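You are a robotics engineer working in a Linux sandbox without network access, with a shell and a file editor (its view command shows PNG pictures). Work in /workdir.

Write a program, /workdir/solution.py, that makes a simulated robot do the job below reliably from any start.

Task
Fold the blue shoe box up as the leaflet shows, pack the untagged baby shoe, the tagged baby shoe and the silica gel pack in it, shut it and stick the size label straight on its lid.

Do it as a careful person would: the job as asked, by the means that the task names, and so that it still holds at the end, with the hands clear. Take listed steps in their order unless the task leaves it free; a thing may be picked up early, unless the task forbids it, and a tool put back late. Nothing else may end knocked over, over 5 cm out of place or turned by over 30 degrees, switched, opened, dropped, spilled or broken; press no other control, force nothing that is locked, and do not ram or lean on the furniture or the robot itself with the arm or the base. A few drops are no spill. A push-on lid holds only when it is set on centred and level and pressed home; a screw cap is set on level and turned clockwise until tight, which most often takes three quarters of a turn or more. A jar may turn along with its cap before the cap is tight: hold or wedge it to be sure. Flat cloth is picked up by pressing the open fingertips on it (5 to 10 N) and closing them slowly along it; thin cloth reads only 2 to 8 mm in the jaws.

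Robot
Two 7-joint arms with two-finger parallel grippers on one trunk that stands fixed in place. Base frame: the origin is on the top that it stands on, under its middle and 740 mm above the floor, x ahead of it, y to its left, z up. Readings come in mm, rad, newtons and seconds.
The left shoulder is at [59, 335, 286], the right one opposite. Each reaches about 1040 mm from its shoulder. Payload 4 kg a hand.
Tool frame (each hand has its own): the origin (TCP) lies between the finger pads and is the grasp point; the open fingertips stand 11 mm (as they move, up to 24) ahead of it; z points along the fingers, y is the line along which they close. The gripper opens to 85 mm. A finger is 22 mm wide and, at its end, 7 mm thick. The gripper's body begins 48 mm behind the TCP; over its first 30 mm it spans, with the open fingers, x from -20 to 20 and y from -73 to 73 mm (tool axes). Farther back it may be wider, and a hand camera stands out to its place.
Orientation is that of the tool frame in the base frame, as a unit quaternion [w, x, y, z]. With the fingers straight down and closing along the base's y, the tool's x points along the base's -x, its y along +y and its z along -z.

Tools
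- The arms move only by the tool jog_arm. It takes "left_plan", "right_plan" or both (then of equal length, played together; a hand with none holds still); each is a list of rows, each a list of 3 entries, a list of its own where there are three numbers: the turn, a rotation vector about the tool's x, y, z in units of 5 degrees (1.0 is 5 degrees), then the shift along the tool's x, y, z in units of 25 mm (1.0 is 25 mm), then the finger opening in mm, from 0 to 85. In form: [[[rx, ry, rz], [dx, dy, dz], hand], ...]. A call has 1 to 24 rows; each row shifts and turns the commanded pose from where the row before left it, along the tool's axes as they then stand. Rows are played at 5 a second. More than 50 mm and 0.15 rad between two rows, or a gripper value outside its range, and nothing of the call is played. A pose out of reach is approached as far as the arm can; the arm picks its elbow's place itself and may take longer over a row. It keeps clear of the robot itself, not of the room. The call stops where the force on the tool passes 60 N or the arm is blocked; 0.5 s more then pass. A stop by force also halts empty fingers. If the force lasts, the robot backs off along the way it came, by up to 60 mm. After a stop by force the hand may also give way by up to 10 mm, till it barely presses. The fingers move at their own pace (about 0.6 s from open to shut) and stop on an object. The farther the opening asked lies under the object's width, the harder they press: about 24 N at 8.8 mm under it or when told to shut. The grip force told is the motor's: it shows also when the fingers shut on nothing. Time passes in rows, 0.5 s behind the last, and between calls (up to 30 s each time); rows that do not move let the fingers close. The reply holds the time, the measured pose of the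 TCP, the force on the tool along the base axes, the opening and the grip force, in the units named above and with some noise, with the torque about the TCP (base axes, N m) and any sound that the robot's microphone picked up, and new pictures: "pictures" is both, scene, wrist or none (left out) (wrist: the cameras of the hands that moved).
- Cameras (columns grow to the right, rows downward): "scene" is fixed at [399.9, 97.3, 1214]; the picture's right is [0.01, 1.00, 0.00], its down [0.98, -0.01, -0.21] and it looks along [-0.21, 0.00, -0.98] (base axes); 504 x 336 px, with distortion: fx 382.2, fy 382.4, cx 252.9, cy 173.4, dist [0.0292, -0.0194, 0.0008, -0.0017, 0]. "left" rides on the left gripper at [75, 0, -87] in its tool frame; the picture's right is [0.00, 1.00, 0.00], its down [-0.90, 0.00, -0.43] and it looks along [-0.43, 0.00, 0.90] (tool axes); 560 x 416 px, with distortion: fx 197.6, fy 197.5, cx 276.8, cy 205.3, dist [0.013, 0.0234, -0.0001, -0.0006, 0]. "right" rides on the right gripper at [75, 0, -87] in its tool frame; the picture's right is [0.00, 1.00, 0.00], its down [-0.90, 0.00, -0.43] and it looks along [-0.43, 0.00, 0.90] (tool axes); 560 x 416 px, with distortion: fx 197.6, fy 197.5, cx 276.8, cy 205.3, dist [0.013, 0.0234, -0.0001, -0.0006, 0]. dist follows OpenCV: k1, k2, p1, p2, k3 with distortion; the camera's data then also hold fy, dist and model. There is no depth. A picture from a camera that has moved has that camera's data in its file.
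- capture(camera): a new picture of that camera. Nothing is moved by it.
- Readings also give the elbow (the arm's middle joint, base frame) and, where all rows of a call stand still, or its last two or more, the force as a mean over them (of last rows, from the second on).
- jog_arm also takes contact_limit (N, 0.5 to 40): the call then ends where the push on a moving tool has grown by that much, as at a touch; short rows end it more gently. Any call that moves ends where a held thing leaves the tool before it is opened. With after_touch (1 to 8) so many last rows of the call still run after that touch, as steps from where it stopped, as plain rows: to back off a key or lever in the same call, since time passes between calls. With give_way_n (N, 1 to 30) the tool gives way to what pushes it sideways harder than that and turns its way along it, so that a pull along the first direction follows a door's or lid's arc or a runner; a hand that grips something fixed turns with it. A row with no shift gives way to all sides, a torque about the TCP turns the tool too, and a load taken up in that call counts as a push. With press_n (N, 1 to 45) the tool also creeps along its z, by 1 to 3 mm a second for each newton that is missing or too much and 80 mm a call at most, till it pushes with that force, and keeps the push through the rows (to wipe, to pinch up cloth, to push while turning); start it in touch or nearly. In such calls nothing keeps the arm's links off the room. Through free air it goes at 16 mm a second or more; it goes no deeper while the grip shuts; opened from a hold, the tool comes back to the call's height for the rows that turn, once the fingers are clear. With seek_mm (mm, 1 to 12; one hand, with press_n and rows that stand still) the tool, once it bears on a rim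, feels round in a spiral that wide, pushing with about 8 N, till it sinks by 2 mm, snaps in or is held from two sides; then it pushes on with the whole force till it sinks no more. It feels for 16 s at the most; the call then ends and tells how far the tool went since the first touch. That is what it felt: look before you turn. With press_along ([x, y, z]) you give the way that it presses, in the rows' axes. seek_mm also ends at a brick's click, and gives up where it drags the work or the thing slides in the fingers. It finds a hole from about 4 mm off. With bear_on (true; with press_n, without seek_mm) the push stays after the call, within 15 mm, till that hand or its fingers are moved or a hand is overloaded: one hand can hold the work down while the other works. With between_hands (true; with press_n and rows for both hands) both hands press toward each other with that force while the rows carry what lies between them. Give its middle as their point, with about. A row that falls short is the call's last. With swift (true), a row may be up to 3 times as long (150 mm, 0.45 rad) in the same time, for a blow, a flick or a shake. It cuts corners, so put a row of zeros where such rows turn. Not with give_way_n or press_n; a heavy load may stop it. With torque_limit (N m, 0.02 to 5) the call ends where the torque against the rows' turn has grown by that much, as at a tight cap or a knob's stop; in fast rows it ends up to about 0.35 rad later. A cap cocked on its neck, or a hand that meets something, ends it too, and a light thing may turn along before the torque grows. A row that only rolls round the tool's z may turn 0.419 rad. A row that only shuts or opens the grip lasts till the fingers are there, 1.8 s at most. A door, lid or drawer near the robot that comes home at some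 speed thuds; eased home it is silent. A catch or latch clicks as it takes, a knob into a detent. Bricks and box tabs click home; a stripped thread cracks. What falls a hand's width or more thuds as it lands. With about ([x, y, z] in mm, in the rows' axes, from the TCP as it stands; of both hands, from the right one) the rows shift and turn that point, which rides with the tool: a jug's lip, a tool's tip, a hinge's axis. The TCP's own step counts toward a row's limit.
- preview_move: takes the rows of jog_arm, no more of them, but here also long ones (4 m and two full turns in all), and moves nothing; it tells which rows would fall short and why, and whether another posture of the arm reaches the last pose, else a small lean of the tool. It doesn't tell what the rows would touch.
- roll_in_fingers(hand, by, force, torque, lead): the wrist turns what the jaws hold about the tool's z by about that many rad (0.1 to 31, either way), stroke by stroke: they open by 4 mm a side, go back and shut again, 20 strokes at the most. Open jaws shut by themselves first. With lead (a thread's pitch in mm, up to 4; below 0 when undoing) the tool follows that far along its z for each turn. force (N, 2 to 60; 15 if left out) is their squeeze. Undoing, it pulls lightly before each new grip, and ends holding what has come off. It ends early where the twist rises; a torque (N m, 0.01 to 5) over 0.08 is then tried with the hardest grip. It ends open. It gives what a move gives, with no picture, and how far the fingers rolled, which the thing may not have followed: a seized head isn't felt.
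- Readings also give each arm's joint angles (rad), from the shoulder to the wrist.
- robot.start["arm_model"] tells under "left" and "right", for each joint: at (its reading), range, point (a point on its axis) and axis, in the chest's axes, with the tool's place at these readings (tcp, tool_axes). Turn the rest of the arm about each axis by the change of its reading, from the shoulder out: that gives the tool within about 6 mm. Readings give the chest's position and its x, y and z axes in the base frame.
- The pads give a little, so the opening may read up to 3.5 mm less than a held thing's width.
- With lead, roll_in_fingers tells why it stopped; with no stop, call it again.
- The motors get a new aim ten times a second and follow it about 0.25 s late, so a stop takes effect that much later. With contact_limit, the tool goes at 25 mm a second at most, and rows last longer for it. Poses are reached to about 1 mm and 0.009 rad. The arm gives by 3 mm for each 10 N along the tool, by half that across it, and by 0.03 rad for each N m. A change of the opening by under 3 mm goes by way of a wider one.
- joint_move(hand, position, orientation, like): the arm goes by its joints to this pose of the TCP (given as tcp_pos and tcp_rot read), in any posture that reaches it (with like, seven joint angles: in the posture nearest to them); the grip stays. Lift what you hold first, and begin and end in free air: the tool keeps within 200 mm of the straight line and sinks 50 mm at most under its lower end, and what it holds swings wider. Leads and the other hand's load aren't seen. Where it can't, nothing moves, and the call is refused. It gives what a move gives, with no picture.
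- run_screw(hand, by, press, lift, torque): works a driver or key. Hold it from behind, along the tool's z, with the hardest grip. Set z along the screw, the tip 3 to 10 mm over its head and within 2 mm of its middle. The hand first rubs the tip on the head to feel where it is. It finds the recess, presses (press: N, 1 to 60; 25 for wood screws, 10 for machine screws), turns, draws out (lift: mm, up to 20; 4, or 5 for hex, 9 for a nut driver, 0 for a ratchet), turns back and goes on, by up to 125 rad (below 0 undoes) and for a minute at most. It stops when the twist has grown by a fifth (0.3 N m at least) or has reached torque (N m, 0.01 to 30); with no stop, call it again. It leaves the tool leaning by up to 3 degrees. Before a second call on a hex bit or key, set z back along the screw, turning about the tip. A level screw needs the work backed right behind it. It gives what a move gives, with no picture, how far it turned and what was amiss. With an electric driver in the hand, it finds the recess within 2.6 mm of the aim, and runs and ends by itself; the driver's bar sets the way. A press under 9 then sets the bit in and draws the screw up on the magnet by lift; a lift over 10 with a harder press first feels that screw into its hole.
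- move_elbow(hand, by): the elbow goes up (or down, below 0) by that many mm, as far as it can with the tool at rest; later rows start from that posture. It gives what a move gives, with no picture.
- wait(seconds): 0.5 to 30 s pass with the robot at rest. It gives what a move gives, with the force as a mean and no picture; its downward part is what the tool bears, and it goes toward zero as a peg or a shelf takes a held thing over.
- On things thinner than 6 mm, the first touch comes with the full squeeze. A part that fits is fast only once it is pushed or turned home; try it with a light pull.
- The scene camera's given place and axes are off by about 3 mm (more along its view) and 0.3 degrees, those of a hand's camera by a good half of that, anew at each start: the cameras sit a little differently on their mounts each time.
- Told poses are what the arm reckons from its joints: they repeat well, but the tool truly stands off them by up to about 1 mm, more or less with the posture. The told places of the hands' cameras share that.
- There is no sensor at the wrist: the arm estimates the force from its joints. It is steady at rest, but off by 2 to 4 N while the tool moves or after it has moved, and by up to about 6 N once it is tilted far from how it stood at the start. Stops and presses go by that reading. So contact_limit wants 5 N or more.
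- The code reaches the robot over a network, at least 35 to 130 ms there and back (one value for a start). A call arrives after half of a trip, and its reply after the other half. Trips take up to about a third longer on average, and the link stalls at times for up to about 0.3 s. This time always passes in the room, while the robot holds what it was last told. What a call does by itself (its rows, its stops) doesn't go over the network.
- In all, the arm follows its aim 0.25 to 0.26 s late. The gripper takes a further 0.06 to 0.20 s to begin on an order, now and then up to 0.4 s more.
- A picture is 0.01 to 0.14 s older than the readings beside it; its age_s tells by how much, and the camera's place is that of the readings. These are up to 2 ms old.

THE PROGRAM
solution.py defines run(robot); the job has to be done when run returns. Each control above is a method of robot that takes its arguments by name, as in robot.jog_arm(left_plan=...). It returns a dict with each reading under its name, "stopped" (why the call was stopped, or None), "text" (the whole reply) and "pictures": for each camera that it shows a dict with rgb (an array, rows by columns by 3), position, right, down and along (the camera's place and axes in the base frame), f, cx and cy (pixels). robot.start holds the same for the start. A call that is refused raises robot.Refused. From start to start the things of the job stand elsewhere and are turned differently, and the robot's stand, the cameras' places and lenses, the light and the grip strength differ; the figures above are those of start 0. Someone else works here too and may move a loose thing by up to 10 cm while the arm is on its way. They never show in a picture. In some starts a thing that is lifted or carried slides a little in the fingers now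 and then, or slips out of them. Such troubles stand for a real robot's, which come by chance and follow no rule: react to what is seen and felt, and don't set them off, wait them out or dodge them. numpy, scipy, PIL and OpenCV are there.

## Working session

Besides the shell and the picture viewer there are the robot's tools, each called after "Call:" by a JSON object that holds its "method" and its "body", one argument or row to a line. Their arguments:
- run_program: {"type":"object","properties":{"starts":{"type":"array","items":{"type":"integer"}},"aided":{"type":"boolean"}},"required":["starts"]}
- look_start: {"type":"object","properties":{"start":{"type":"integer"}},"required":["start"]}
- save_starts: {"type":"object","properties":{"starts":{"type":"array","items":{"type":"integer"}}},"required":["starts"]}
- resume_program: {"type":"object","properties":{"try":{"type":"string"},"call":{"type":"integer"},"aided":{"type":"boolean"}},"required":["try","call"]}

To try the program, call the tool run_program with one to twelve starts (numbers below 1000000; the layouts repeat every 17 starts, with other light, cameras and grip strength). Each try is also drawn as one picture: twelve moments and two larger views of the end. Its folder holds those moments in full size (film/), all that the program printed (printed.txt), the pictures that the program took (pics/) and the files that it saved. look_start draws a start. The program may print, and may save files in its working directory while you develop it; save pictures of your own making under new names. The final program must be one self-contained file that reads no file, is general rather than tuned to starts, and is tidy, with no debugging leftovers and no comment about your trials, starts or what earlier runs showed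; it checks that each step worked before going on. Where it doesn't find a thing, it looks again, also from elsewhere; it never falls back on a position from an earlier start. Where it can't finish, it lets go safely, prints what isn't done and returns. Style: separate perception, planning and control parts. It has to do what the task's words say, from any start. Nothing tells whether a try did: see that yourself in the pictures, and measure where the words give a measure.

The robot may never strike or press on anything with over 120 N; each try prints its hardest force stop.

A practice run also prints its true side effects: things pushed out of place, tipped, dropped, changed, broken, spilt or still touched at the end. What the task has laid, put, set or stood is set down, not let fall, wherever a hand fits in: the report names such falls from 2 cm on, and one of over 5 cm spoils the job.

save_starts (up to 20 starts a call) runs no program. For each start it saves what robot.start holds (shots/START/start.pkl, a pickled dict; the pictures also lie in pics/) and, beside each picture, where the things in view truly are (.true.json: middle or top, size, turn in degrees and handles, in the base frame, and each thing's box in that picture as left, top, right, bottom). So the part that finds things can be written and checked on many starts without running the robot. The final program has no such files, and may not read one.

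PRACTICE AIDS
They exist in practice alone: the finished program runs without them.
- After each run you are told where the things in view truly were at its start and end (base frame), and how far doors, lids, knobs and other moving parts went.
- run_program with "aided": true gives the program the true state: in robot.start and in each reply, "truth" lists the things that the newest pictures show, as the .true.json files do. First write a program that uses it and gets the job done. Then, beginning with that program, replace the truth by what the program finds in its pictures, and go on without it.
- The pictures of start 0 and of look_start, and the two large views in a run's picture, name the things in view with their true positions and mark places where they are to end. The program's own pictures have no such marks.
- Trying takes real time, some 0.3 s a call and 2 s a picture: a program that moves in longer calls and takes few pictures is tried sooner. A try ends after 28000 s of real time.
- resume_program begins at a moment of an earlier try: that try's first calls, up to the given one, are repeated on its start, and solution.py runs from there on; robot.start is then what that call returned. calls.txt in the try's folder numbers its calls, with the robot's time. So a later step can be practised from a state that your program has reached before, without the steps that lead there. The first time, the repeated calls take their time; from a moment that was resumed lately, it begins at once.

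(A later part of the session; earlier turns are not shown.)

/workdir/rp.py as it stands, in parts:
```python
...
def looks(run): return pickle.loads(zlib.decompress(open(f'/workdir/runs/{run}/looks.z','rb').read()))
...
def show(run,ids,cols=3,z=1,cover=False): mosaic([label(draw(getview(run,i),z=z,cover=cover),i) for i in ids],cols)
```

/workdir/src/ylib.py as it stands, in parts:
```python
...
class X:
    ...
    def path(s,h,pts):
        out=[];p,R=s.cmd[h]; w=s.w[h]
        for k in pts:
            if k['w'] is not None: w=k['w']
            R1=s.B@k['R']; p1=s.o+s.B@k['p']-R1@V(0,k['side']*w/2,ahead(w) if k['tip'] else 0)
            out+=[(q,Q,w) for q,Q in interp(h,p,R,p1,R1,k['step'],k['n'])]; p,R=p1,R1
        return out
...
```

```bash
cd /workdir; cat p/c2_scripts.py p/d3_crew.py
```

```text
# ======================================================================================
# Planning: the moves that fold the box
#
# All are given in the box's frame, for a working hand on its +u side and a holding hand that comes
# from the other side; `on_side` mirrors them.
# ======================================================================================

OUT, IN = 0, 180                            # azimuths on the working hand's side
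UPRIGHT = down(FRONT)
WALL_MIDDLE = 104.5                         # u of a finished side wall


def on_side(side, way):
    return way if side > 0 else way._replace(p=way.p * (-1, 1, 1), R=way.R * np.outer((-1, 1, 1), (1, -1, 1)))


class Script(NamedTuple):
    """Named runs of waypoints for the two hands, and the edge that the working hand lifts first."""
    work: dict
    hold: dict = {}
    edge: object = None

    def ways(self):
        """All waypoints of the working hand and of the holding hand."""
        return sum(self.work.values(), self.edge.ways() if self.edge else []), sum(self.hold.values(), [])


class Crease:
    """Places measured outward from a crease; the jaws close across it.

    A flat panel is lifted by pushing the outer finger against its free edge and swinging it up by
    friction. It springs back part of the way, which leaves room for the finger to run under it.
    """

    def __init__(self, point, azimuth, length, camera):
        self.point, self.azimuth, self.length, self.R = vec(*point, 0), azimuth, length, down(camera)
        self.out = spin(azimuth)[:, 0]
        self.outer = 1 if self.R[:, 1] @ self.out > 0 else -1

    def finger(self, out, z, tilt, width=55, which=1, **pace):
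        """The tip of the outer finger (which = 1) or the inner one (-1) at this place."""
        return tips_at(self.point + self.out * out + (0, 0, z), lean(self.azimuth, tilt) @ self.R, width,
                       which * self.outer, **pace)

    def jaws(self, out, z, width, tilt=0, **pace):
        return tcp_at(self.point + self.out * out + (0, 0, z), lean(self.azimuth, tilt) @ self.R, width, **pace)

    def above(self):
        return self.finger(self.length + 9, 120, 6)

    def at_edge(self, out, z, level, **pace):
        """The deeper the outer finger reaches, the more the hand leans, so that the inner one clears the card."""
        return self.finger(out, z, 5 - 1.5 * level, **pace)

    def beside(self, level=0):
        return [self.at_edge(self.length + 9, 15, level), self.at_edge(self.length + 9, level, level, step=6)]

    def against(self, out, level):
        return self.at_edge(out, level, level, step=5)

    def arc(self, edge, squeeze, level=0):
        """Swing up the edge that was felt at `edge`, pressed in by `squeeze`."""
        angles = (1.5, 3.5, 6, 10, 15, 21, 28, 35, 42, 50, 58)[:11 if self.length > 76 else 10]
        radii = self.length - np.interp(angles, [0, 12, 40, 70], [squeeze, squeeze + 1.5, squeeze + 1.5, 5])
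        ways = [self.at_edge(edge - self.length + radius * cos(angle), radius * sin(angle) + level + 0.7, level)
                for angle, radius in zip(angles, radii)]
        off, angle = self.length + 16, angles[-1] - 5
        return ways + [self.finger(off * cos(angle), off * sin(angle), 10), self.finger(self.length + 9, 45, 20)]

    def ramp(self):
        """Run the outer finger under the lifted panel and stand it up between the jaws."""
        scale = self.length / 75
        return [self.finger(self.length + 1, 6, 20, step=20), self.finger(self.length - 11, 7, 20),
                self.finger(43.5 * scale, 25 * scale, 20, step=12), self.finger(23.5 * scale, 38 * scale, 15, step=15),
                self.finger(9.5, 42 * scale, 5)]

    def ways(self):
        return [self.above()] + self.beside() + self.arc(self.length, 5)


def tip_corner(R):
    """How far the lowest corner of the shut fingertips lies under their middle."""
    return 11 * abs(R[2, 0]) + 7 * abs(R[2, 1])


def pressing(point, R, depth=3):
    """Shut fingertips that come down on the flat card, and leave it again."""
    over, near = tips_at((*point, 110), R, 0), tips_at((*point, 14), R, 0)
    return {'start': [over], 'press': [near, tips_at((*point, -depth), R, 0, step=6)],
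            'leave': [near.paced(8), over]}


def wall_grip(z, width, v=-5, **pace):
    return tcp_at((min(WALL_MIDDLE, 109.8 - width / 2), v, z), UPRIGHT, width, **pace)


def front_wall_script():
    """The wall is folded far over and held there, so that it springs back to about upright."""
    wall = Crease((80, -66.5), FRONT, 75, OUT)

    def over(angle):
        return wall.finger(60 * cos(angle) + 1.5 * sin(angle), 1.5 + 60 * sin(angle) - 1.5 * cos(angle), 0)

    return Script({'fold': [wall.finger(83, 45, 20), *wall.ramp(), wall.finger(-10, 58, 0, step=15),
                            *map(over, (110, 120, 130, 136, 142, 148, 154))],
                   'leave': [*map(over, (140, 125, 110, 95)), wall.jaws(0, 64, 40, rows=2), wall.jaws(0, 125, 40)]},
                  pressing((-22, 20), lean(IN, 15) @ lean(BACK, 6) @ UPRIGHT, depth=12),
                  Crease((45, -66.5), FRONT, 75, OUT))


def back_wall_script():
    """The wall is raised by its ear, which the hand then keeps to hold the box."""
    ear = Crease((105, 97), OUT, 63, BACK)

    def held(wall, fold, rise=0):
        turn = lean(FRONT, wall) @ lean(OUT, 90 - fold)
        return tips_at(vec(105, 66.5, 1.5 + rise) + turn @ (0, 6.5, 36), turn @ lean(BACK, 50) @ down(BACK), 0)

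    loose = held(88, 55, 3).opened(24)
    return Script({'pinch': [*ear.ramp(), ear.jaws(0, 56, 20, rows=2), held(0, 90).opened(20, 1), held(0, 90).opened(0)],
                   'raise': [*(held(wall, 90) for wall in (3, 7, 12, 18, 25, 33, 41, 48)),
                             *map(held, (55, 62, 68, 74, 79, 85, 90), (85, 78, 71, 64, 58, 55, 55))],
                   'bear': [held(90, 55, -9).paced(4)],
                   'leave': [held(88, 55, 3).paced(4), *(held(88, fold, 3) for fold in (75, 100, 80, 60)),
                             loose, loose.drawn_back(110), tips_at((200, -20, 130), lean(OUT, 15) @ UPRIGHT, 0)]},
                  pressing((-50, 28), lean(FRONT, 15) @ UPRIGHT), ear)


def ears_script(back_ear_out, low=16):
    """Both ears of a side are pushed far in, so that they stay across the end of the floor."""
    def tips(u, v, z, out, forward, **pace):
        return tips_at((u, v, z), lean(FRONT, forward) @ lean(OUT, out) @ UPRIGHT, 0, **pace)

    def behind_ear(angle, z=low, radius=42, gap=15):
        return tips(105 + radius * cos(angle) + gap * sin(angle), -67.5 + radius * sin(angle) - gap * cos(angle), z,
                    25, -8 * max(0, angle - 60) / 90)

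    def astride(u, v, width, z=46, **pace):
        """The jaws astride the front wall, the outer finger at (u, v)."""
        return Crease((u, 0), FRONT, 0, OUT).finger(-v, z, 0, width, **pace)

    if back_ear_out:
        behind = [(200, 0, 110, 30, 0), (195, 45, 40, 47, 0), (195, 92, 24, 47, 0), (158, 90, 22, 47, 0),
                  (157, 70, 22, 47, 0), (155, 50, 22, 47, 0), (148, 32, 22, 45, 8), (132, 20, 24, 35, 14),
                  (112, 16, 28, 25, 18), (90, 20, 32, 20, 22)]
    else:
        behind = [(190, 5, 110, 15, 20), (170, 38, 26, 15, 20), (150, 30, 24, 15, 20), (132, 20, 24, 15, 20),
                  (112, 16, 28, 15, 20), (90, 20, 32, 15, 22)]
    return Script({
        'start': [tips(*behind[0])],
        'back': [*(tips(*place) for place in behind[1:]), tips(74, 32, 36, 15, 24), tips(66, 44, 38, 15, 25),
                 tips(65, 47, 38, 15, 25, rows=5), tips(80, 15, 45, 15, 22), tips(90, 0, 95, 15, 15),
                 tips(170, -70, 120, 20, 0), behind_ear(-40, 110, 50, 30)],
        'front': [behind_ear(-40, 110, 50, 30), behind_ear(-40, low, 50, 30),
                  *map(behind_ear, (*range(-30, 121, 15), 105, 90, 75, 60)), behind_ear(60, 100, gap=28),
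                  astride(165, -84, 58, 110)],
        'squeeze': [astride(165, -84, 58), astride(108, -84, 58, step=12), astride(106, -68.5, 45, rows=2),
                    astride(72, -68.5, 45, step=12), astride(72, -68.5, 30), astride(72, -68.5, 16, rows=4)],
        'leave': [astride(72, -68.5, 30), astride(72, -68.5, 45, rows=2), astride(104, -68.5, 45, step=12),
                  astride(130, -78, 54, step=12), astride(134, -78, 54, 120)]})


def side_wall_script():
    """The side panel is raised by its inner wall, which is then rolled in over the ears and squeezed flat."""
    inner, middle = Crease((186.5, -5), OUT, 79, FRONT), Crease((0, -5), OUT, 0, FRONT)

    def carried(angle, width=0, **pace):
        tilt, grip = 10 * (angle - 20) / 68, 56 - 3 * (angle - 20) / 68
        return middle.jaws(108 + 81.8 * cos(angle + 1) - grip * sin(tilt), 1.5 + 81.8 * sin(angle + 1) + grip * cos(tilt),
                           width, -tilt, **pace)

    def pushing(u, z, tilt, width, **pace):
        return middle.finger(u, z, tilt, width, which=-1, **pace)

    return Script({
        'pinch': [inner.finger(80, 6, 20, step=20), inner.finger(67, 7, 20), inner.finger(45, 30, 20, step=12),
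                  inner.finger(22, 52, 15, step=15), inner.finger(3, 62, 5), carried(20, 20, rows=2), carried(20, rows=3)],
        'raise': [*map(carried, (28, 36, 45, 54, 63, 72, 80, 86, 89, 89, 89))],
        'let go': [carried(89, 40, rows=2), inner.jaws(-60, 135, 60), inner.jaws(-30, 130, 60), inner.jaws(0, 120, 60),
                   inner.jaws(10, 175, 60), inner.jaws(70, 170, 0, 15)],
        'tip in': [pushing(235, 95, 15, 0), pushing(175, 95, 15, 0, step=20), pushing(135, 105, 15, 0, step=15),
                   pushing(105, 110, 12, 0, step=15), pushing(84, 104, 8, 0, step=12), pushing(70, 92, 0, 0, step=12),
                   pushing(66, 82, -8, 0, rows=3)],
        'straddle': [*(pushing(66, 82, -8, width) for width in range(6, 73, 6)), pushing(66, 80, 0, 72),
                     pushing(66, 78, 8, 72)],
        'roll': [pushing(*place) for place in ((66, 78, 12, 62), (66, 77, 12, 53), (66, 76, 12, 45), (66, 72, 10, 44),
                                               (66, 66, 8, 44), (67, 60, 6, 43))],
        'flatten': [pushing(*place) for place in ((69, 54, 4, 41), (72, 48, 2, 38), (76, 43, 0, 34), (80, 39, 0, 30),
                                                  (85, 36, 0, 25), (90, 34, 0, 20), (95, 33, 0, 15))]},
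        edge=Crease((186.5, 20), OUT, 79, FRONT))


def latch_press(width, depth):
    """With the jaws set to this width, press the wall's top down with the palm."""
    return [wall_grip(36, 13.5, rows=2), wall_grip(36, width, rows=3), wall_grip(depth, width, step=8),
            wall_grip(depth, width)]


LID_CREASE = vec(0, 66.5 + 75.5 * cos(85), 1.5 + 75.5 * sin(85))     # with the back wall at 85 degrees
LID_OPEN = -5                               # the open lid's usual lean toward the front, from the vertical


def flap_script(slant=LID_OPEN):
    """The lid's flap is pinched at its corner and folded far over."""
    def held(fold, width=0, **pace):
        turn = lean(FRONT, slant + fold)
        corner = LID_CREASE + lean(FRONT, slant) @ (0, 0, 129) + turn @ (60, 0, 36)
        return tips_at(corner, turn @ lean(OUT, 45) @ down(OUT), 0, **pace)._replace(width=width)

    def wall(z, width, **pace):
        return tips_at((-WALL_MIDDLE, -2 - (z - 54) * 0.47, z), lean(FRONT, 25) @ UPRIGHT, width, **pace)

    return Script({'start': [held(0, 50).drawn_back(90)], 'pinch': [held(0, 50, step=20), held(0, rows=3)],
                   'fold': [*map(held, (*range(8, 105, 8), *[108] * 6))],
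                   'leave': [*map(held, (96, 84, 72, 60)), held(58, 30, rows=3), held(58, 30).drawn_back(80)]},
                  {'start': [wall(120, 23)], 'pinch': [wall(54, 23, step=20), wall(54, 0, rows=3)],
                   'leave': [wall(54, 23, rows=3), wall(120, 23)]})


def wing_script(slant=LID_OPEN):
    """A wing is folded in and carries the lid forward until it dips inside the side wall."""
    def held(lid, fold, width=0, **pace):
        tip = lean(FRONT, lid)
        turn = tip @ spin(-fold)
        return tips_at(LID_CREASE + tip @ (97, 0, 0) + turn @ (54, 0, 72), turn @ lean(OUT, 22) @ down(OUT), 0,
                       **pace)._replace(width=width)

    loose = held(40, 92, 20, rows=3)
    aside = loose.drawn_back(55).shifted((70, 0, 30))
    return Script({'start': [held(slant, 0, 40).drawn_back(70)],
                   'pinch': [held(slant, 0, 40, step=20), held(slant, 0, rows=4)],
                   'fold': [held(slant, fold) for fold in (*range(7, 92, 7), 97, 97)],
                   'lower': [held(lid, np.interp(lid, [30, 42], [96, 92])) for lid in (*np.arange(slant + 8, 27, 7), 30, 35, 40)],
                   'leave': [loose, loose.drawn_back(45), aside._replace(R=lean(FRONT, 40) @ spin(-92) @ lean(OUT, 5) @ down(OUT))]})


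def lid_script():
    """One finger on the lid and one on the flap fold the flap under; the lid is lowered so and pushed shut."""
    def astride(lid, fold, width=None, tilt=None, **pace):
        crease = Crease((20, 0), BACK, 0, OUT)
        _, v, z = LID_CREASE + lean(FRONT, lid) @ (0, 1.5, 129 - 47)
        return crease.finger(v, z, 90 - lid - fold / 2 if tilt is None else -tilt,
                             94 * cos(fold / 2) + 3 * sin(fold / 2) if width is None else width, **pace)

    def on_lid(z, **pace):
        return tips_at((0, -45, z), UPRIGHT, 85, **pace)

    return Script({'start': [tips_at((170, -40, 290), lean(FRONT, 10) @ down(-20), 85), astride(41, 57, 85).drawn_back(70)],
                   'take': [astride(41, 57, 85).drawn_back(1, step=15)],
                   'fold': [*(astride(42, fold) for fold in (62, 68, 75, 82, 90)),
                            *(astride(44, fold) for fold in (98, 106, 113, 120, 125, 125))],
                   'lower': [astride(lid, 125) for lid in (48, 52, 56, 59, 62, 64)],
                   'tuck': [astride(lid, 0, width, tilt, rows=rows) for lid, width, tilt, rows in (
                       (66, 49, 30, 1), (67.5, 52, 25, 2), (68.5, 56, 20, 1), (69, 62, 17, 2), (70, 74, 16, 1), (71, 85, 16, 3))],
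                   'again': [astride(lid, 0, 85, tilt) for lid, tilt in ((64, 10), (56, 0), (48, -10), (44, -15))],
                   'push': [astride(lid, 0, 85, 16) for lid in (74, 77, 80, 84, 88, 90, 92, 92)],
                   'leave': [astride(90, 0, 85, 16).drawn_back(60), on_lid(140)],
                   'press': [on_lid(84), on_lid(72, step=4), on_lid(72, rows=8), on_lid(100, step=10), on_lid(160)]})


class Crew:
    """The two hands at a script: the one on the given side of the box works, the other one holds."""

    def __init__(self, cell, side, script):
        self.cell, self.arms, self.side, self.script = cell, cell.arms, side, script
        self.worker, self.holder = hand_on(cell.box, side), hand_on(cell.box, -side)

    def approach(self, work=None, hold=None):
        """Travel to these waypoints."""
        self.cell.travel({hand: self.cell.box.way(on_side(self.side, way))
                          for hand, way in ((self.worker, work), (self.holder, hold)) if way is not None})

    def move(self, ways, hand=None, **how):
        return self.arms.move(self.cell.box, {hand or self.worker: [on_side(self.side, way) for way in ways]}, **how)

    def work(self, *names, **how):
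        return self.move([way for name in names for way in self.script.work[name]], **how)

    def hold(self, *names):
        self.move([way for name in names for way in self.script.hold[name]], self.holder)

    def steepen_back_wall(self, angle):
        """The holding hand, which has the back wall by its ear, turns the wall further up."""
        box = self.cell.box
        way = self.arms.told[self.holder].turned(lean(box.yaw + FRONT, angle), box.place((0, 66.5, CARD / 2)))
        self.arms.move(BASE, {self.holder: [way._replace(rows=3)]})

    def expect_card(self, what, hand=None, limits=(1.8, 6.5)):
        if not limits[0] < self.arms.width(hand or self.worker) < limits[1]:
            raise Trouble(f'{what} is not between the fingers')

    def lift_edge(self):
        """Feel for the panel's free edge, press against it and swing it up."""
        edge, box = self.script.edge, self.cell.box
        out = spin(box.yaw) @ (edge.out * (self.side, 1, 1))
        spot = box.place((edge.point + edge.out * edge.length) * (self.side, 1, 1))
        level = -4 if self.cell.table.inside(spot) < -30 else -0.7
        for squeeze in (5.2, 6.8, 8.4, 10.5):
            told = edge.length - 7
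            self.move(edge.beside(level) + [edge.against(told, level)])
            for _ in range(4):
                felt = told + self.arms.lag(self.worker) @ out
                if felt - told > squeeze - 0.8:
                    break
                told = felt - squeeze - 0.5
                self.move([edge.against(told, level)])
            arc = edge.arc(felt, felt - told, level)
            self.move(arc[:6])
            if norm(self.arms.lag(self.worker)) > 2.5:
                self.move(arc[6:])
                return
            self.move([edge.finger(edge.length + 9, 25, 6)])
        raise Trouble('the edge of a panel could not be lifted')
```

```bash
cd /workdir; cat p/d2_cell.py; grep -n "ear" p/b2_things.py p/b1_views.py | head -30; cat rp.py | head -60
```

```text
SURE = 0.85                                 # the score from which a close view is believed
CREASE_PLAY = {name: 5 if 'ear' in name[0] else 3 for name in PANELS if name != 'floor'}


class Cell:
    """The robot at its table: what it knows of the things there, how it finds them and how it gets about."""

    def __init__(self, robot):
        self.arms = Arms(robot)
        self.eyes = Eyes(self.arms)
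        self.box, self.folds = None, {}
        self.things = {}                    # the frames of those that are still on the table
        self.packed = {}                    # the frames, in the box's frame, of those that lie in it
        self.loads = {}                     # spheres (tool frame) round what a hand carries
        self.table = None

    def room(self, but=None):
        return room_amid({**self.things, but: None}, self.table)

    def around(self, but=None):
        """Everything that stands on the table."""
        return self.room(but) + STAND + (box_solids(self.box, self.folds) if self.box else Solids())

    def arm(self, hand, way=None):
        """The solids of an arm as it stands, or as it will at a waypoint."""
        return arm_solids(hand, way) if way else arm_solids(hand, self.arms.told[hand], self.arms.elbow(hand))

    def routes_to(self, hand, goal, other_arm):
        return routes(hand, self.arms.told[hand], self.arms.roll(hand), goal, self.around() + TABLE_TOP, other_arm,
                      self.loads.get(hand))

    def open_route(self, hand, goal, onward=()):
        """The first of the better routes that the robot can follow, with the waypoints after it, or None."""
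        choices = self.routes_to(hand, goal, self.arm(other(hand)))
        least, path = next(choices)
        for cost, path in itertools.chain([(least, path)], itertools.islice(choices, 5)):
            if cost < least + 50 and self.arms.can_follow(hand, path + list(onward)):
                return path
        return None

    def travel(self, goals):
        """Take the hands through free air to these waypoints.

        An arm that is wound up is first set right. If one falls short, the other one goes first; failing that,
        both begin afresh.
        """
        for hand in goals:
            if self.arms.wound_up(hand) and hand not in self.loads:
                self.begin_afresh(hand)
        try:
            return self._travel(goals)
        except OutOfReach as trouble:
            order = sorted(goals, key=lambda hand: hand == trouble.hand)
        try:
            for hand in order:
                self._travel({hand: goals[hand]})
        except OutOfReach:
            for hand in order[::-1]:
                self.begin_afresh(hand)
            self._travel(goals)

    def begin_afresh(self, hand):
        parked = lookout(hand, PARKED)._replace(width=self.arms.told[hand].width)
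        with suppress(OutOfReach):
            self._travel({hand: parked})
        self.arms.unwind(hand, parked)

    def _travel(self, goals):
        """The hands go together where they cannot meet, else in the better order."""
        def cost(order):
            one, two = order
            return (next(self.routes_to(one, goals[one], self.arm(two)))[0]
                    + 2 * short(75, gap_between({one: [goals[one]], two: [self.arms.told[two]]}))
                    + next(self.routes_to(two, goals[two], self.arm(one, goals[one])))[0])

        order = list(goals)
        if len(goals) == 2:
            paths = {hand: next(self.routes_to(hand, goal, Solids()))[1] for hand, goal in goals.items()}
            ends = [gap_between({hand: [ways[hand]] for hand in HANDS}) - 2 for ways in (self.arms.told, goals)]
            if gap_between(paths) > min(60, *ends):
                self.arms.play(paths, carrying=bool(self.loads))
                return
            order = min(itertools.permutations(goals), key=cost)
        for hand in order:
            path = next(self.routes_to(hand, goals[hand], self.arm(other(hand))))[1]
            if not self.arms.can_follow(hand, path):
                path = self.open_route(hand, goals[hand]) or path
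            self.arms.play({hand: path}, carrying=hand in self.loads)

    def travel_alone(self, hand, goal):
        """Take one hand there, and the other one out of its way."""
        self.travel({hand: goal, other(hand): lookout(other(hand), PARKED)})

    def view_from(self, place):
        self.travel({hand: lookout(hand, place) for hand in HANDS})
        return self.eyes.views((*HANDS, 'scene'))

    def close_view(self, point, distance=130):
        hand, way = viewpoint(point, distance, self.around(), self.arms.told, {hand: self.arms.roll(hand) for hand in HANDS})
        self.travel_alone(hand, way)
        return self.eyes.view(hand)

    def view_box(self):
        """Bring both hands to where they see the box from its two ends."""
        goals = {}
        for side in (1, -1):
            hand = hand_on(self.box, side)
            goals.update([viewpoint(self.box.place((160 * side, -30, 0)), 230, self.around(), {hand: self.arms.told[hand]},
                                    {hand: self.arms.roll(hand)})])
        self.travel(goals)

    def shapes(self, but=None):
        """Convex pieces that cover the things found so far."""
        frames = {**self.things, **{name: self.box.frame(slot) for name, slot in self.packed.items()}}
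        pieces = [piece for name, frame in frames.items() if name != but for piece in thing_shape(name, frame)]
        for hand, (middles, radii) in self.loads.items():
            way = self.arms.measured(hand)
            pieces += [capsule(middle, middle, radius + 8) for middle, radius in zip(middles @ way.R.T + way.p, radii)]
        return pieces

    def survey(self, first_pictures):
        """Find the blank, the things and the table, and calibrate the hands' cameras on the blank."""
        views = [self.eyes.view(camera, picture) for camera, picture in first_pictures.items()]
        for count, place in enumerate(LOOKOUTS):
            views += self.view_from(place)
            self.eyes.balance(views)
            blank = find_blank(views) if count else None
            if blank:
                break
        else:
            raise Trouble('the flat box was not found')
        self.box = blank.frame
        blank = box_model({}).placed(self.box)[0][1]
        self.table = TableMap(views, blank)
        self.view_box()
        views += self.eyes.views(HANDS)
        self.eyes.balance(views)
        self.box = fit(views, box_model({}), self.box, calibrate=(*HANDS, 'scene')).frame
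        for name in (UNTAGGED, TAGGED, GEL, LABEL):
            self.search(name, views)
        self.table = TableMap(views, blank + self.shapes())

    def candidates(self, name, views, hints=()):
        """Frames where the thing may be, with their scores, the likeliest first."""
        views = [view.without(self.shapes(but=name)) for view in views]
        found = find_thing(name, views, hints)
        for view in reversed(views[-8:]) if len(views) > 1 else ():
            if all(score < 0.6 for _, score in found):
                found = sorted(found + find_thing(name, [view]), key=lambda entry: -entry[1])
        return [(each.frame, score) for each, score in found
                if score > (0.2 if self.table.inside(each.frame.origin) > -40 else SURE)]

    def recognise(self, name, view, hint):
        """Note the thing's frame if the view surely shows it near the hint."""
        for frame, score in self.candidates(name, [view], [hint]):
            if score > SURE and norm(frame.origin - hint.origin) < 130:
                turned = name == GEL and abs(wrap(frame.yaw - hint.yaw)) > 90
                self.things[name] = frame.frame(Frame(0, 0, 180 * turned))
                return True
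        return False

    def expect_unmoved(self, name, hand):
        """A last look, from just before the thing."""
        found = fit([self.eyes.view(hand)], thing_model(name), self.things[name], slack=8)
        if found.quality < 0.45 or norm(found.frame.origin - self.things[name].origin) > 10:
            raise Trouble(f'the {name} is no longer where it was')

    def expect_packed(self, name, grasp):
        frame = self.box.frame(grasp.slot)
        if not (lies_in_box(name, frame, self.eyes.view(grasp.hand))
                or lies_in_box(name, frame, self.close_view(frame.origin + (0, 0, 25), 200))):
            raise Trouble(f'the {name} is not seen in the box')

    def search(self, name, views=()):
        """Look closely where the thing was last seen or where the views suggest it, then from elsewhere."""
        views, hints = list(views), [self.things[name]] if name in self.things else []
        for place in (*LOOKOUTS, None):
            hints += [frame for frame, _ in (self.candidates(name, views)[:2] if views else ())]
            for _ in range(3):
                if hints:
                    hint = hints.pop(0)
                    close = self.close_view(hint.origin + (0, 0, LABEL_HEIGHT if name == LABEL else 25))
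                    if self.recognise(name, close, hint):
                        return
                    hints[:0] = [frame for frame, score in self.candidates(name, [close])[:1]
                                 if score > 0.5 and norm(frame.origin - hint.origin) > 25]
            if place is not None:
                views, hints = views[-6:] + self.view_from(place), []
        raise Trouble(f'the {name} was not found')

    def look_at_box(self, doubts=None, cameras=HANDS, slack=8):
        """Measure the box's frame, thought to be off by `slack` at most, and its creases.

        `doubts` lists the angles that some creases may have. Returns the angles of all creases.
        """
        doubts = doubts or {}
        views = [view.without(self.shapes()) for view in self.eyes.views(cameras)]
        for _ in range(2):
            for crease, angles in doubts.items():
                self.folds[crease] = likeliest_fold(views, self.box, self.folds, crease, angles)
            model = box_model(self.folds, CREASE_PLAY)
            found = locate(views, model, [self.box], slack) if slack > 8 else fit(views, model, self.box, slack=slack)
            if found.quality < 0.55:
                missing = {*HANDS, 'scene'} - {view.camera for view in views}
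                views += [view.without(self.shapes()) for view in self.eyes.views(missing)]
                seeds = [self.box.frame(Frame(*shift)) for shift in itertools.product((-70, 0, 70), (-70, 0, 70), (-15, 0, 15))]
                found = max(fit(views, model, self.box, slack=slack), locate(views, model, seeds, 24),
                            key=lambda each: each.quality * each.support)
            if found.quality < 0.4:
                raise Trouble('the box was lost from sight')
            moved, self.box = self.box.distance(found.frame), found.frame
            if moved < 15 or not doubts:
                break
        self.folds.update({crease: found.details[crease] for crease in doubts})
        return found.details

    def look_at_front_ear(self, hand, side, doubts=None):
        self.look_at_box(doubts)
        angle = self.folds['front ear', side] = front_ear_fold(self.eyes.latest[hand], self.box, side)
        return angle

    def look_at_label(self, hand, frame, hold):
        """How the label has shifted in the fingers, which hold it over this frame."""
        way = self.arms.measured(hand)
        model = held_label_model(frame.local(way.p + way.R[:, 2] * fingertip(0)), 90 - hold.tilt, LABEL_GRIP)
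        views = self.eyes.views((other(hand), 'scene'))
        starts = [Model(model.parts, {**model.details, 'yaw': (yaw, 10), 'y': (y, 6)}) for yaw in (0, -14, 14) for y in (0, 7)]
        found = max((fit(views, start, frame, slack=0.01) for start in starts), key=lambda each: each.quality)
        if found.quality < 0.35:
            raise Slipped('the label is not in the fingers')
        return Frame(*(found.details[name] for name in ('x', 'y', 'yaw')))

    def let_go(self, hands=HANDS):
        """Set down what is carried, open the fingers, at first only a little, and take the hands back along them."""
        for hand in hands:
            if self.loads.pop(hand, None) and self.arms.width(hand) > max(4, self.arms.told[hand].width + 2):
                way = self.arms.measured(hand)
                with suppress(Trouble):
                    self.arms.move(BASE, {hand: [way.shifted((0, 0, 30 - way.p[2]), step=12)]}, touch=10)
            way = self.arms.measured(hand, min(85., self.arms.width(hand) + 18))
            if way.p[2] < 280:
                wide = way.drawn_back(15).opened(min(85., way.width + 35))
                back = wide.drawn_back(50, step=15)
                with suppress(Trouble):
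                    self.arms.move(BASE, {hand: [way.opened(way.width), wide, back, back.shifted((0, 0, 60), step=20)]}, touch=20)
p/b2_things.py:61:    """The model's best fit near any of these frames."""
p/b2_things.py:122:def front_ear_fold(view, frame, side):
p/b2_things.py:123:    """A front ear's angle. Its cut edges show their grain even where it stands before other card."""
p/b2_things.py:127:        corners = frame.place(panel_outlines({'front': angles[0], ('front ear', side): angles[1]})['front ear', side])
p/b1_views.py:7:NEAR = 15                                   # nothing nearer to a camera than this is drawn
p/b1_views.py:166:    """Takes pictures, and keeps what has been learnt of each camera: its colour cast and how it is mounted."""
p/b1_views.py:210:    """A few frames near the seeds at which the model covers most pixels of its colours, the best first."""
from ptest import *
import zlib,functools
exec(open('/workdir/p/d2_cell.py').read())
@functools.lru_cache(8)
def looks(run): return pickle.loads(zlib.decompress(open(f'/workdir/runs/{run}/looks.z','rb').read()))
def getview(run,i,final=False):
    L=looks(run); d=L[i]; files=sorted(glob.glob(f'/workdir/runs/{run}/pics/*.png'),key=lambda f:int(os.path.basename(f).split('_')[0])); n0=sum('/000_' in f for f in files)
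    f=f"/workdir/runs/{run}/pics/000_{d['camera']}.png" if d['index']==0 else files[n0+d['index']-1]
    assert f.endswith(d['camera']+'.png'),(f,d['camera'])
    c=tools.load(f); e=[x for x in L if x['camera']==d['camera']][-1] if final else d
    v=View(d['camera'],c,e['cast'],dict(e['mounts']),[p*1. for p in d['cover']]); v.d=d
    v.rgb=cv2.undistort(c['rgb'],np.array([[c['f'],0,c['cx']],[0,c['fy'],c['cy']],[0,0,1]]),c['dist']); return v
def cls(v,c):
    w=copy.copy(v); w.rgb=np.uint8(np.clip(v.colour[c]*100+128+40*np.sign(v.colour[c]),0,255))[...,None].repeat(3,2); return w
def err(F,T,per=360): return vec(*T.local(F.origin)[:2],(F.yaw-T.yaw+per/2)%per-per/2).round(1)
def label(im,t): cv2.putText(im,str(t),(5,18),0,.6,(255,255,0),2); return im
def show(run,ids,cols=3,z=1,cover=False): mosaic([label(draw(getview(run,i),z=z,cover=cover),i) for i in ids],cols)
```

```bash
cd /workdir; grep -H "EAR" runs/06[34]*/log.txt | awk '{print $1,$3,$4}' | tr '\n' ';' | sed 's/runs\///g;s/\/log.txt://g'
```

```text
063_start18 tagged shoe;063_start18 61 58.6;063_start18 85 None;063_start18 49 52.3;063_start18 85 None;063_start18 untagged shoe;063_start18 tagged shoe;063_start18 silica gel;063_start27 size label;063_start27 49 48.9;063_start27 85 None;063_start27 49 51.2;063_start27 85 None;063_start27 untagged shoe;063_start27 tagged shoe;063_start27 silica gel;063_start27 size label;063_start28 57 55.5;063_start28 85 None;063_start28 53 53.9;063_start28 81 None;063_start28 untagged shoe;063_start28 tagged shoe;063_start28 silica gel;063_start28 size label;063_start30 57 57.4;063_start30 81 None;063_start30 53 53.4;063_start30 85 None;063_start30 untagged shoe;063_start30 tagged shoe;063_start30 silica gel;063_start30 size label;063_start31 tagged shoe;063_start31 tagged shoe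;063_start31 size label;063_start31 53 52.0;063_start31 85 None;063_start36 53 54.6;063_start36 85 None;063_start36 49 52.3;063_start36 85 None;063_start36 untagged shoe;063_start36 tagged shoe;063_start36 silica gel;063_start36 size label;063_start37 57 55.6;063_start37 85 None;063_start37 53 53.3;063_start37 85 None;063_start37 untagged shoe;063_start37 tagged shoe;063_start37 tagged shoe;063_start37 silica gel;063_start37 size label;063_start38 57 55.5;063_start38 89 None;063_start38 53 52.8;063_start38 85 None;063_start38 untagged shoe;063_start38 tagged shoe;063_start38 tagged shoe;063_start38 silica gel;063_start38 size label;063_start51 17 23.7;063_start51 53 52.3;063_start51 85 None;063_start51 53 52.8;063_start51 85 None;063_start51 untagged shoe;063_start51 tagged shoe;063_start51 silica gel;063_start51 size label;063_start58 53 55.0;063_start58 85 None;063_start58 53 52.3;063_start58 85 None;063_start58 untagged shoe;063_start58 tagged shoe;063_start58 silica gel;063_start58 size label;063_start60 25 26.9;063_start60 53 53.2;063_start60 85 None;063_start60 53 52.6;063_start60 85 None;063_start60 untagged shoe;063_start60 tagged shoe;063_start60 silica gel;063_start60 size label;063_start84 57 55.1;063_start84 85 None;063_start84 53 52.2;063_start84 81 None;063_start84 untagged shoe;063_start84 tagged shoe;063_start84 silica gel;063_start84 size label;064_start18 tagged shoe;064_start18 57 57.0;064_start18 85 None;064_start18 49 52.7;064_start18 85 None;064_start18 untagged shoe;064_start18 tagged shoe;064_start18 silica gel;064_start31 tagged shoe;064_start31 53 53.7;064_start31 85 None;064_start31 53 52.2;064_start31 1 None;064_start31 1 84.2;064_start31 1 84.2;064_start31 1 84.2;064_start31 1 None;064_start31 1 87.5;064_start31 1 87.5;064_start31 1 87.5;064_start31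 1 None;064_start35 tagged shoe;064_start35 53 54.4;064_start35 85 None;064_start35 53 51.8;064_start35 85 None;064_start35 untagged shoe;064_start35 tagged shoe;064_start35 silica gel;064_start39 tagged shoe;064_start39 49 53.3;064_start39 85 None;064_start39 53 52.1;064_start39 85 None;064_start39 untagged shoe;064_start39 tagged shoe;064_start39 silica gel;064_start39 size label;064_start40 57 56.9;064_start40 85 None;064_start40 53 52.9;064_start40 85 None;064_start40 untagged shoe;064_start40 tagged shoe;064_start40 tagged shoe;064_start40 silica gel;064_start40 size label;064_start42 57 56.5;064_start42 85 None;064_start42 53 52.7;064_start42 85 None;064_start42 untagged shoe;064_start42 tagged shoe;064_start42 silica gel;064_start42 size label;064_start44 size label;064_start44 53 54.7;064_start44 85 None;064_start44 53 53.0;064_start44 85 None;064_start44 untagged shoe;064_start44 tagged shoe;064_start44 silica gel;064_start44 size label;064_start45 57 57.3;064_start45 85 None;064_start45 49 52.7;064_start45 85 None;064_start45 untagged shoe;064_start45 tagged shoe;064_start45 silica gel;064_start45 size label;064_start46 tagged shoe;064_start46 57 55.0;064_start46 85 None;064_start46 49 52.1;064_start46 97 None;064_start46 untagged shoe;064_start46 untagged shoe;064_start46 tagged shoe;064_start46 silica gel;064_start46 size label;064_start47 29 27.8;064_start47 53 53.9;064_start47 85 None;064_start47 53 53.5;064_start47 85 None;064_start47 untagged shoe;064_start47 tagged shoe;064_start47 silica gel;064_start47 size label;064_start48 tagged shoe;064_start48 25 25.1;064_start48 53 54.2;064_start48 85 None;064_start48 53 52.3;064_start48 1 None;064_start48 5 83.9;064_start48 5 83.9;064_start48 5 83.9;064_start48 1 None;064_start48 1 87.8;064_start48 1 87.8;064_start48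 5 87.8;064_start48 1 None;064_start66 57 56.3;064_start66 85 None;064_start66 53 52.0;064_start66 85 None;064_start66 untagged shoe;064_start66 tagged shoe;064_start66 silica gel;064_start66 size label;
```

```bash
cd /workdir; sed -n 55,171p p/b2_things.py; cat > /tmp/e1.py <<'E'
import sys; sys.path.insert(0,"/workdir")
from rp import *
show('064_start31',[85,86,87,88,96,97],cols=3)
for i in (85,86,87,88,96,97): print(i, looks('064_start31')[i]['camera'])
E
python /tmp/e1.py
```

```text
    """Which share of these points has the colour, or `unseen` where no view shows them."""
    shares = [share for share in (view.share(points, colour) for view in views) if share is not None]
    return np.mean(shares) if shares else unseen


def locate(views, model, seeds, step):
    """The model's best fit near any of these frames."""
    return max((fit(views, model, frame, slack=12) for frame in align(views, model, seeds, step)),
               key=lambda found: found.quality * found.support)


def turned_round(places, step, turn=360):
    return [Frame(x, y, yaw) for x, y in places for yaw in range(0, turn, step)]


def find_blank(views):
    fits = [locate(views, box_model({}), [seed.frame(Frame(0, -55, 0)) for seed in turned_round([middle], 15)], 24)
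            for middle in patches(views, 'card', CARD, (25000, 200000), 3)[:2]]
    return max((found for found in fits if found.quality > 0.45), key=lambda found: found.support, default=None)


def score_thing(name, found, views):
    """How surely, from 0 to 1, a fit is this thing."""
    if name == GEL:
        ring = vec(*((36 * cos(angle), 32 * sin(angle), 0) for angle in range(0, 360, 15)))
        free = max(view.share(found.frame.place(ring), 'pale') is not None
                   and 1 - view.share(found.frame.place(ring), 'pale') for view in views)
        return found.quality * min(1, found.support / 25) * min(1, free / 0.6)
    outline = min(1, found.quality / 0.65) * min(1, found.support / 40)
    if name == LABEL:
        feeder_top = vec(*itertools.product(range(-45, 46, 15), (58, 70, 82), (LABEL_HEIGHT,)))
        return outline * min(1, mean_share(views, found.frame.place(feeder_top), 'grey') / 0.7)
    tag = mean_share(views, found.frame.place(SHOE_TAG), 'white')
    leather = mean_share(views, found.frame.place(SHOE_LEATHER), 'orange')
    return outline * min(1, 0.2 + leather / 0.15) * np.interp(tag, (0.15, 0.65), (0.4, 1) if name == TAGGED else (1, 0.25))


def find_thing(name, views, hints=()):
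    """Fits that may be this thing, with their scores, the likeliest first. Hints are frames worth trying."""
    if name == GEL:
        seeds, step = [turned_round([middle], 30, 180) for middle in patches(views, 'white', 20, (300, 4000), 2)[:8]], 6
    elif name == LABEL:
        seeds, step = [turned_round([middle], 15) for middle in patches(views, 'white', LABEL_HEIGHT, (2500, 16000))[:5]], 12
    else:
        shifts = list(itertools.product((-30, 0, 30), repeat=2))
        seeds, step = [turned_round(middle + vec(*shifts), 30) for middle in patches(views, 'orange', 30, (400, 24000), 3)[:4]], 10
    fits = [locate(views, thing_model(name), group, step) for group in seeds + [[hint] for hint in hints]]
    return sorted(((found, score_thing(name, found, views)) for found in fits), key=lambda entry: -entry[1] * entry[0].quality ** 0.1)


def lies_in_box(name, frame, view):
    """Whether the thing hides the box's floor at this place."""
    if name == GEL:
        top = vec(*itertools.product((-10, 0, 10), (-7, 0, 7), (CARD + GEL_SIZE[2],)))
        return mean_share([view], frame.place(top), 'pale', unseen=0) > 0.3
    return mean_share([view], frame.place(np.vstack([SHOE_LEATHER, SHOE_OPENING])), 'card', unseen=1) < 0.35


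def likeliest_fold(views, frame, folds, crease, angles):
    """That one of the angles at which the crease makes the box look most like the views."""
    def agreement(angle):
        pieces = box_model({**folds, crease: angle}).placed(frame)[0][1]
        return sum(view.agreement(pieces, 'card') for view in views) - 3 * abs(angle - folds.get(crease, 0))

    return max(angles, key=agreement)


def front_ear_fold(view, frame, side):
    """A front ear's angle. Its cut edges show their grain even where it stands before other card."""
    grain = cv2.GaussianBlur(np.abs(view.light - cv2.GaussianBlur(view.light, (0, 0), 2)), (0, 0), 1.2)

    def evidence(angles):
        corners = frame.place(panel_outlines({'front': angles[0], ('front ear', side): angles[1]})['front ear', side])
        pixels = view.project(np.vstack([np.linspace(corners[4], corners[3], 12)[2:], np.linspace(corners[3], corners[2], 9)]))
        return (np.minimum(view.sample(grain, pixels), 0.2) * view.sees(pixels)).mean()

    return max(itertools.product(range(74, 97, 2), range(-15, 104, 4)), key=evidence)[1]


def thing_shape(name, frame):
    """Convex pieces that cover a thing generously."""
    return [frame.place(brick(*zip(-vec(*size) / 2 - 10, vec(*size) / 2 + 10)) + middle) for middle, size in thing_blocks(name)]


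class TableMap:
    """Where the table top is, and what stands on it besides the known things."""
    LAYERS = ((0, 40), (40, 90), (90, 150), (150, 210), (210, 285))

    def __init__(self, views, known):
        seen, card = from_above(views, 'card', 0)
        blank = card > 0.5 * seen
        views = [view.without(known) for view in views]
        seen, wood = from_above(views, 'wood', 0)
        bare = ndimage.binary_opening(wood > 0.5 * seen, np.ones((5, 5)))
        labels, _ = ndimage.label(ndimage.binary_dilation(bare | blank, iterations=10))
        sizes = np.bincount(labels[bare], minlength=1)
        i, j = np.nonzero(bare & (sizes[np.minimum(labels, len(sizes) - 1)] > 0.2 * sizes.max()))
        if len(i) < 100:
            raise Trouble('the table was not seen')
        self.edges = ConvexHull(np.column_stack([GRID_X[i], GRID_Y[j]])).equations
        cells = np.stack(np.broadcast_arrays(GRID_X[:, None], GRID_Y), -1)
        solid = (seen > 0) & (self.inside(cells) > 15)
        self.gaps = []
        for low, _ in self.LAYERS:
            solid = ndimage.binary_opening(solid & (from_above(views, 'wood', low)[1] == 0), np.ones((7, 7)))
            gap = ndimage.distance_transform_edt(~solid) - ndimage.distance_transform_edt(solid)
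            self.gaps.append(gap * CELL if solid.any() else np.full(solid.shape, 1e3))

    def inside(self, points):
        """How far the points lie inside the table's edge."""
        return -(points[..., :2] @ self.edges[:, :2].T + self.edges[:, 2]).max(-1)

    def to_clutter(self, points):
        i, j = (np.clip(np.round((points[:, axis] - grid[0]) / CELL), 0, len(grid) - 1).astype(int)
                for axis, grid in enumerate((GRID_X, GRID_Y)))
        beyond = np.array([(gap[i, j], points[:, 2] - high) for gap, (_, high) in zip(self.gaps, self.LAYERS)])
        return (np.linalg.norm(np.maximum(beyond, 0), axis=1) + np.minimum(beyond.max(1), 0)).min(0)
85 left
86 right
87 left
88 right
96 left
97 right
```

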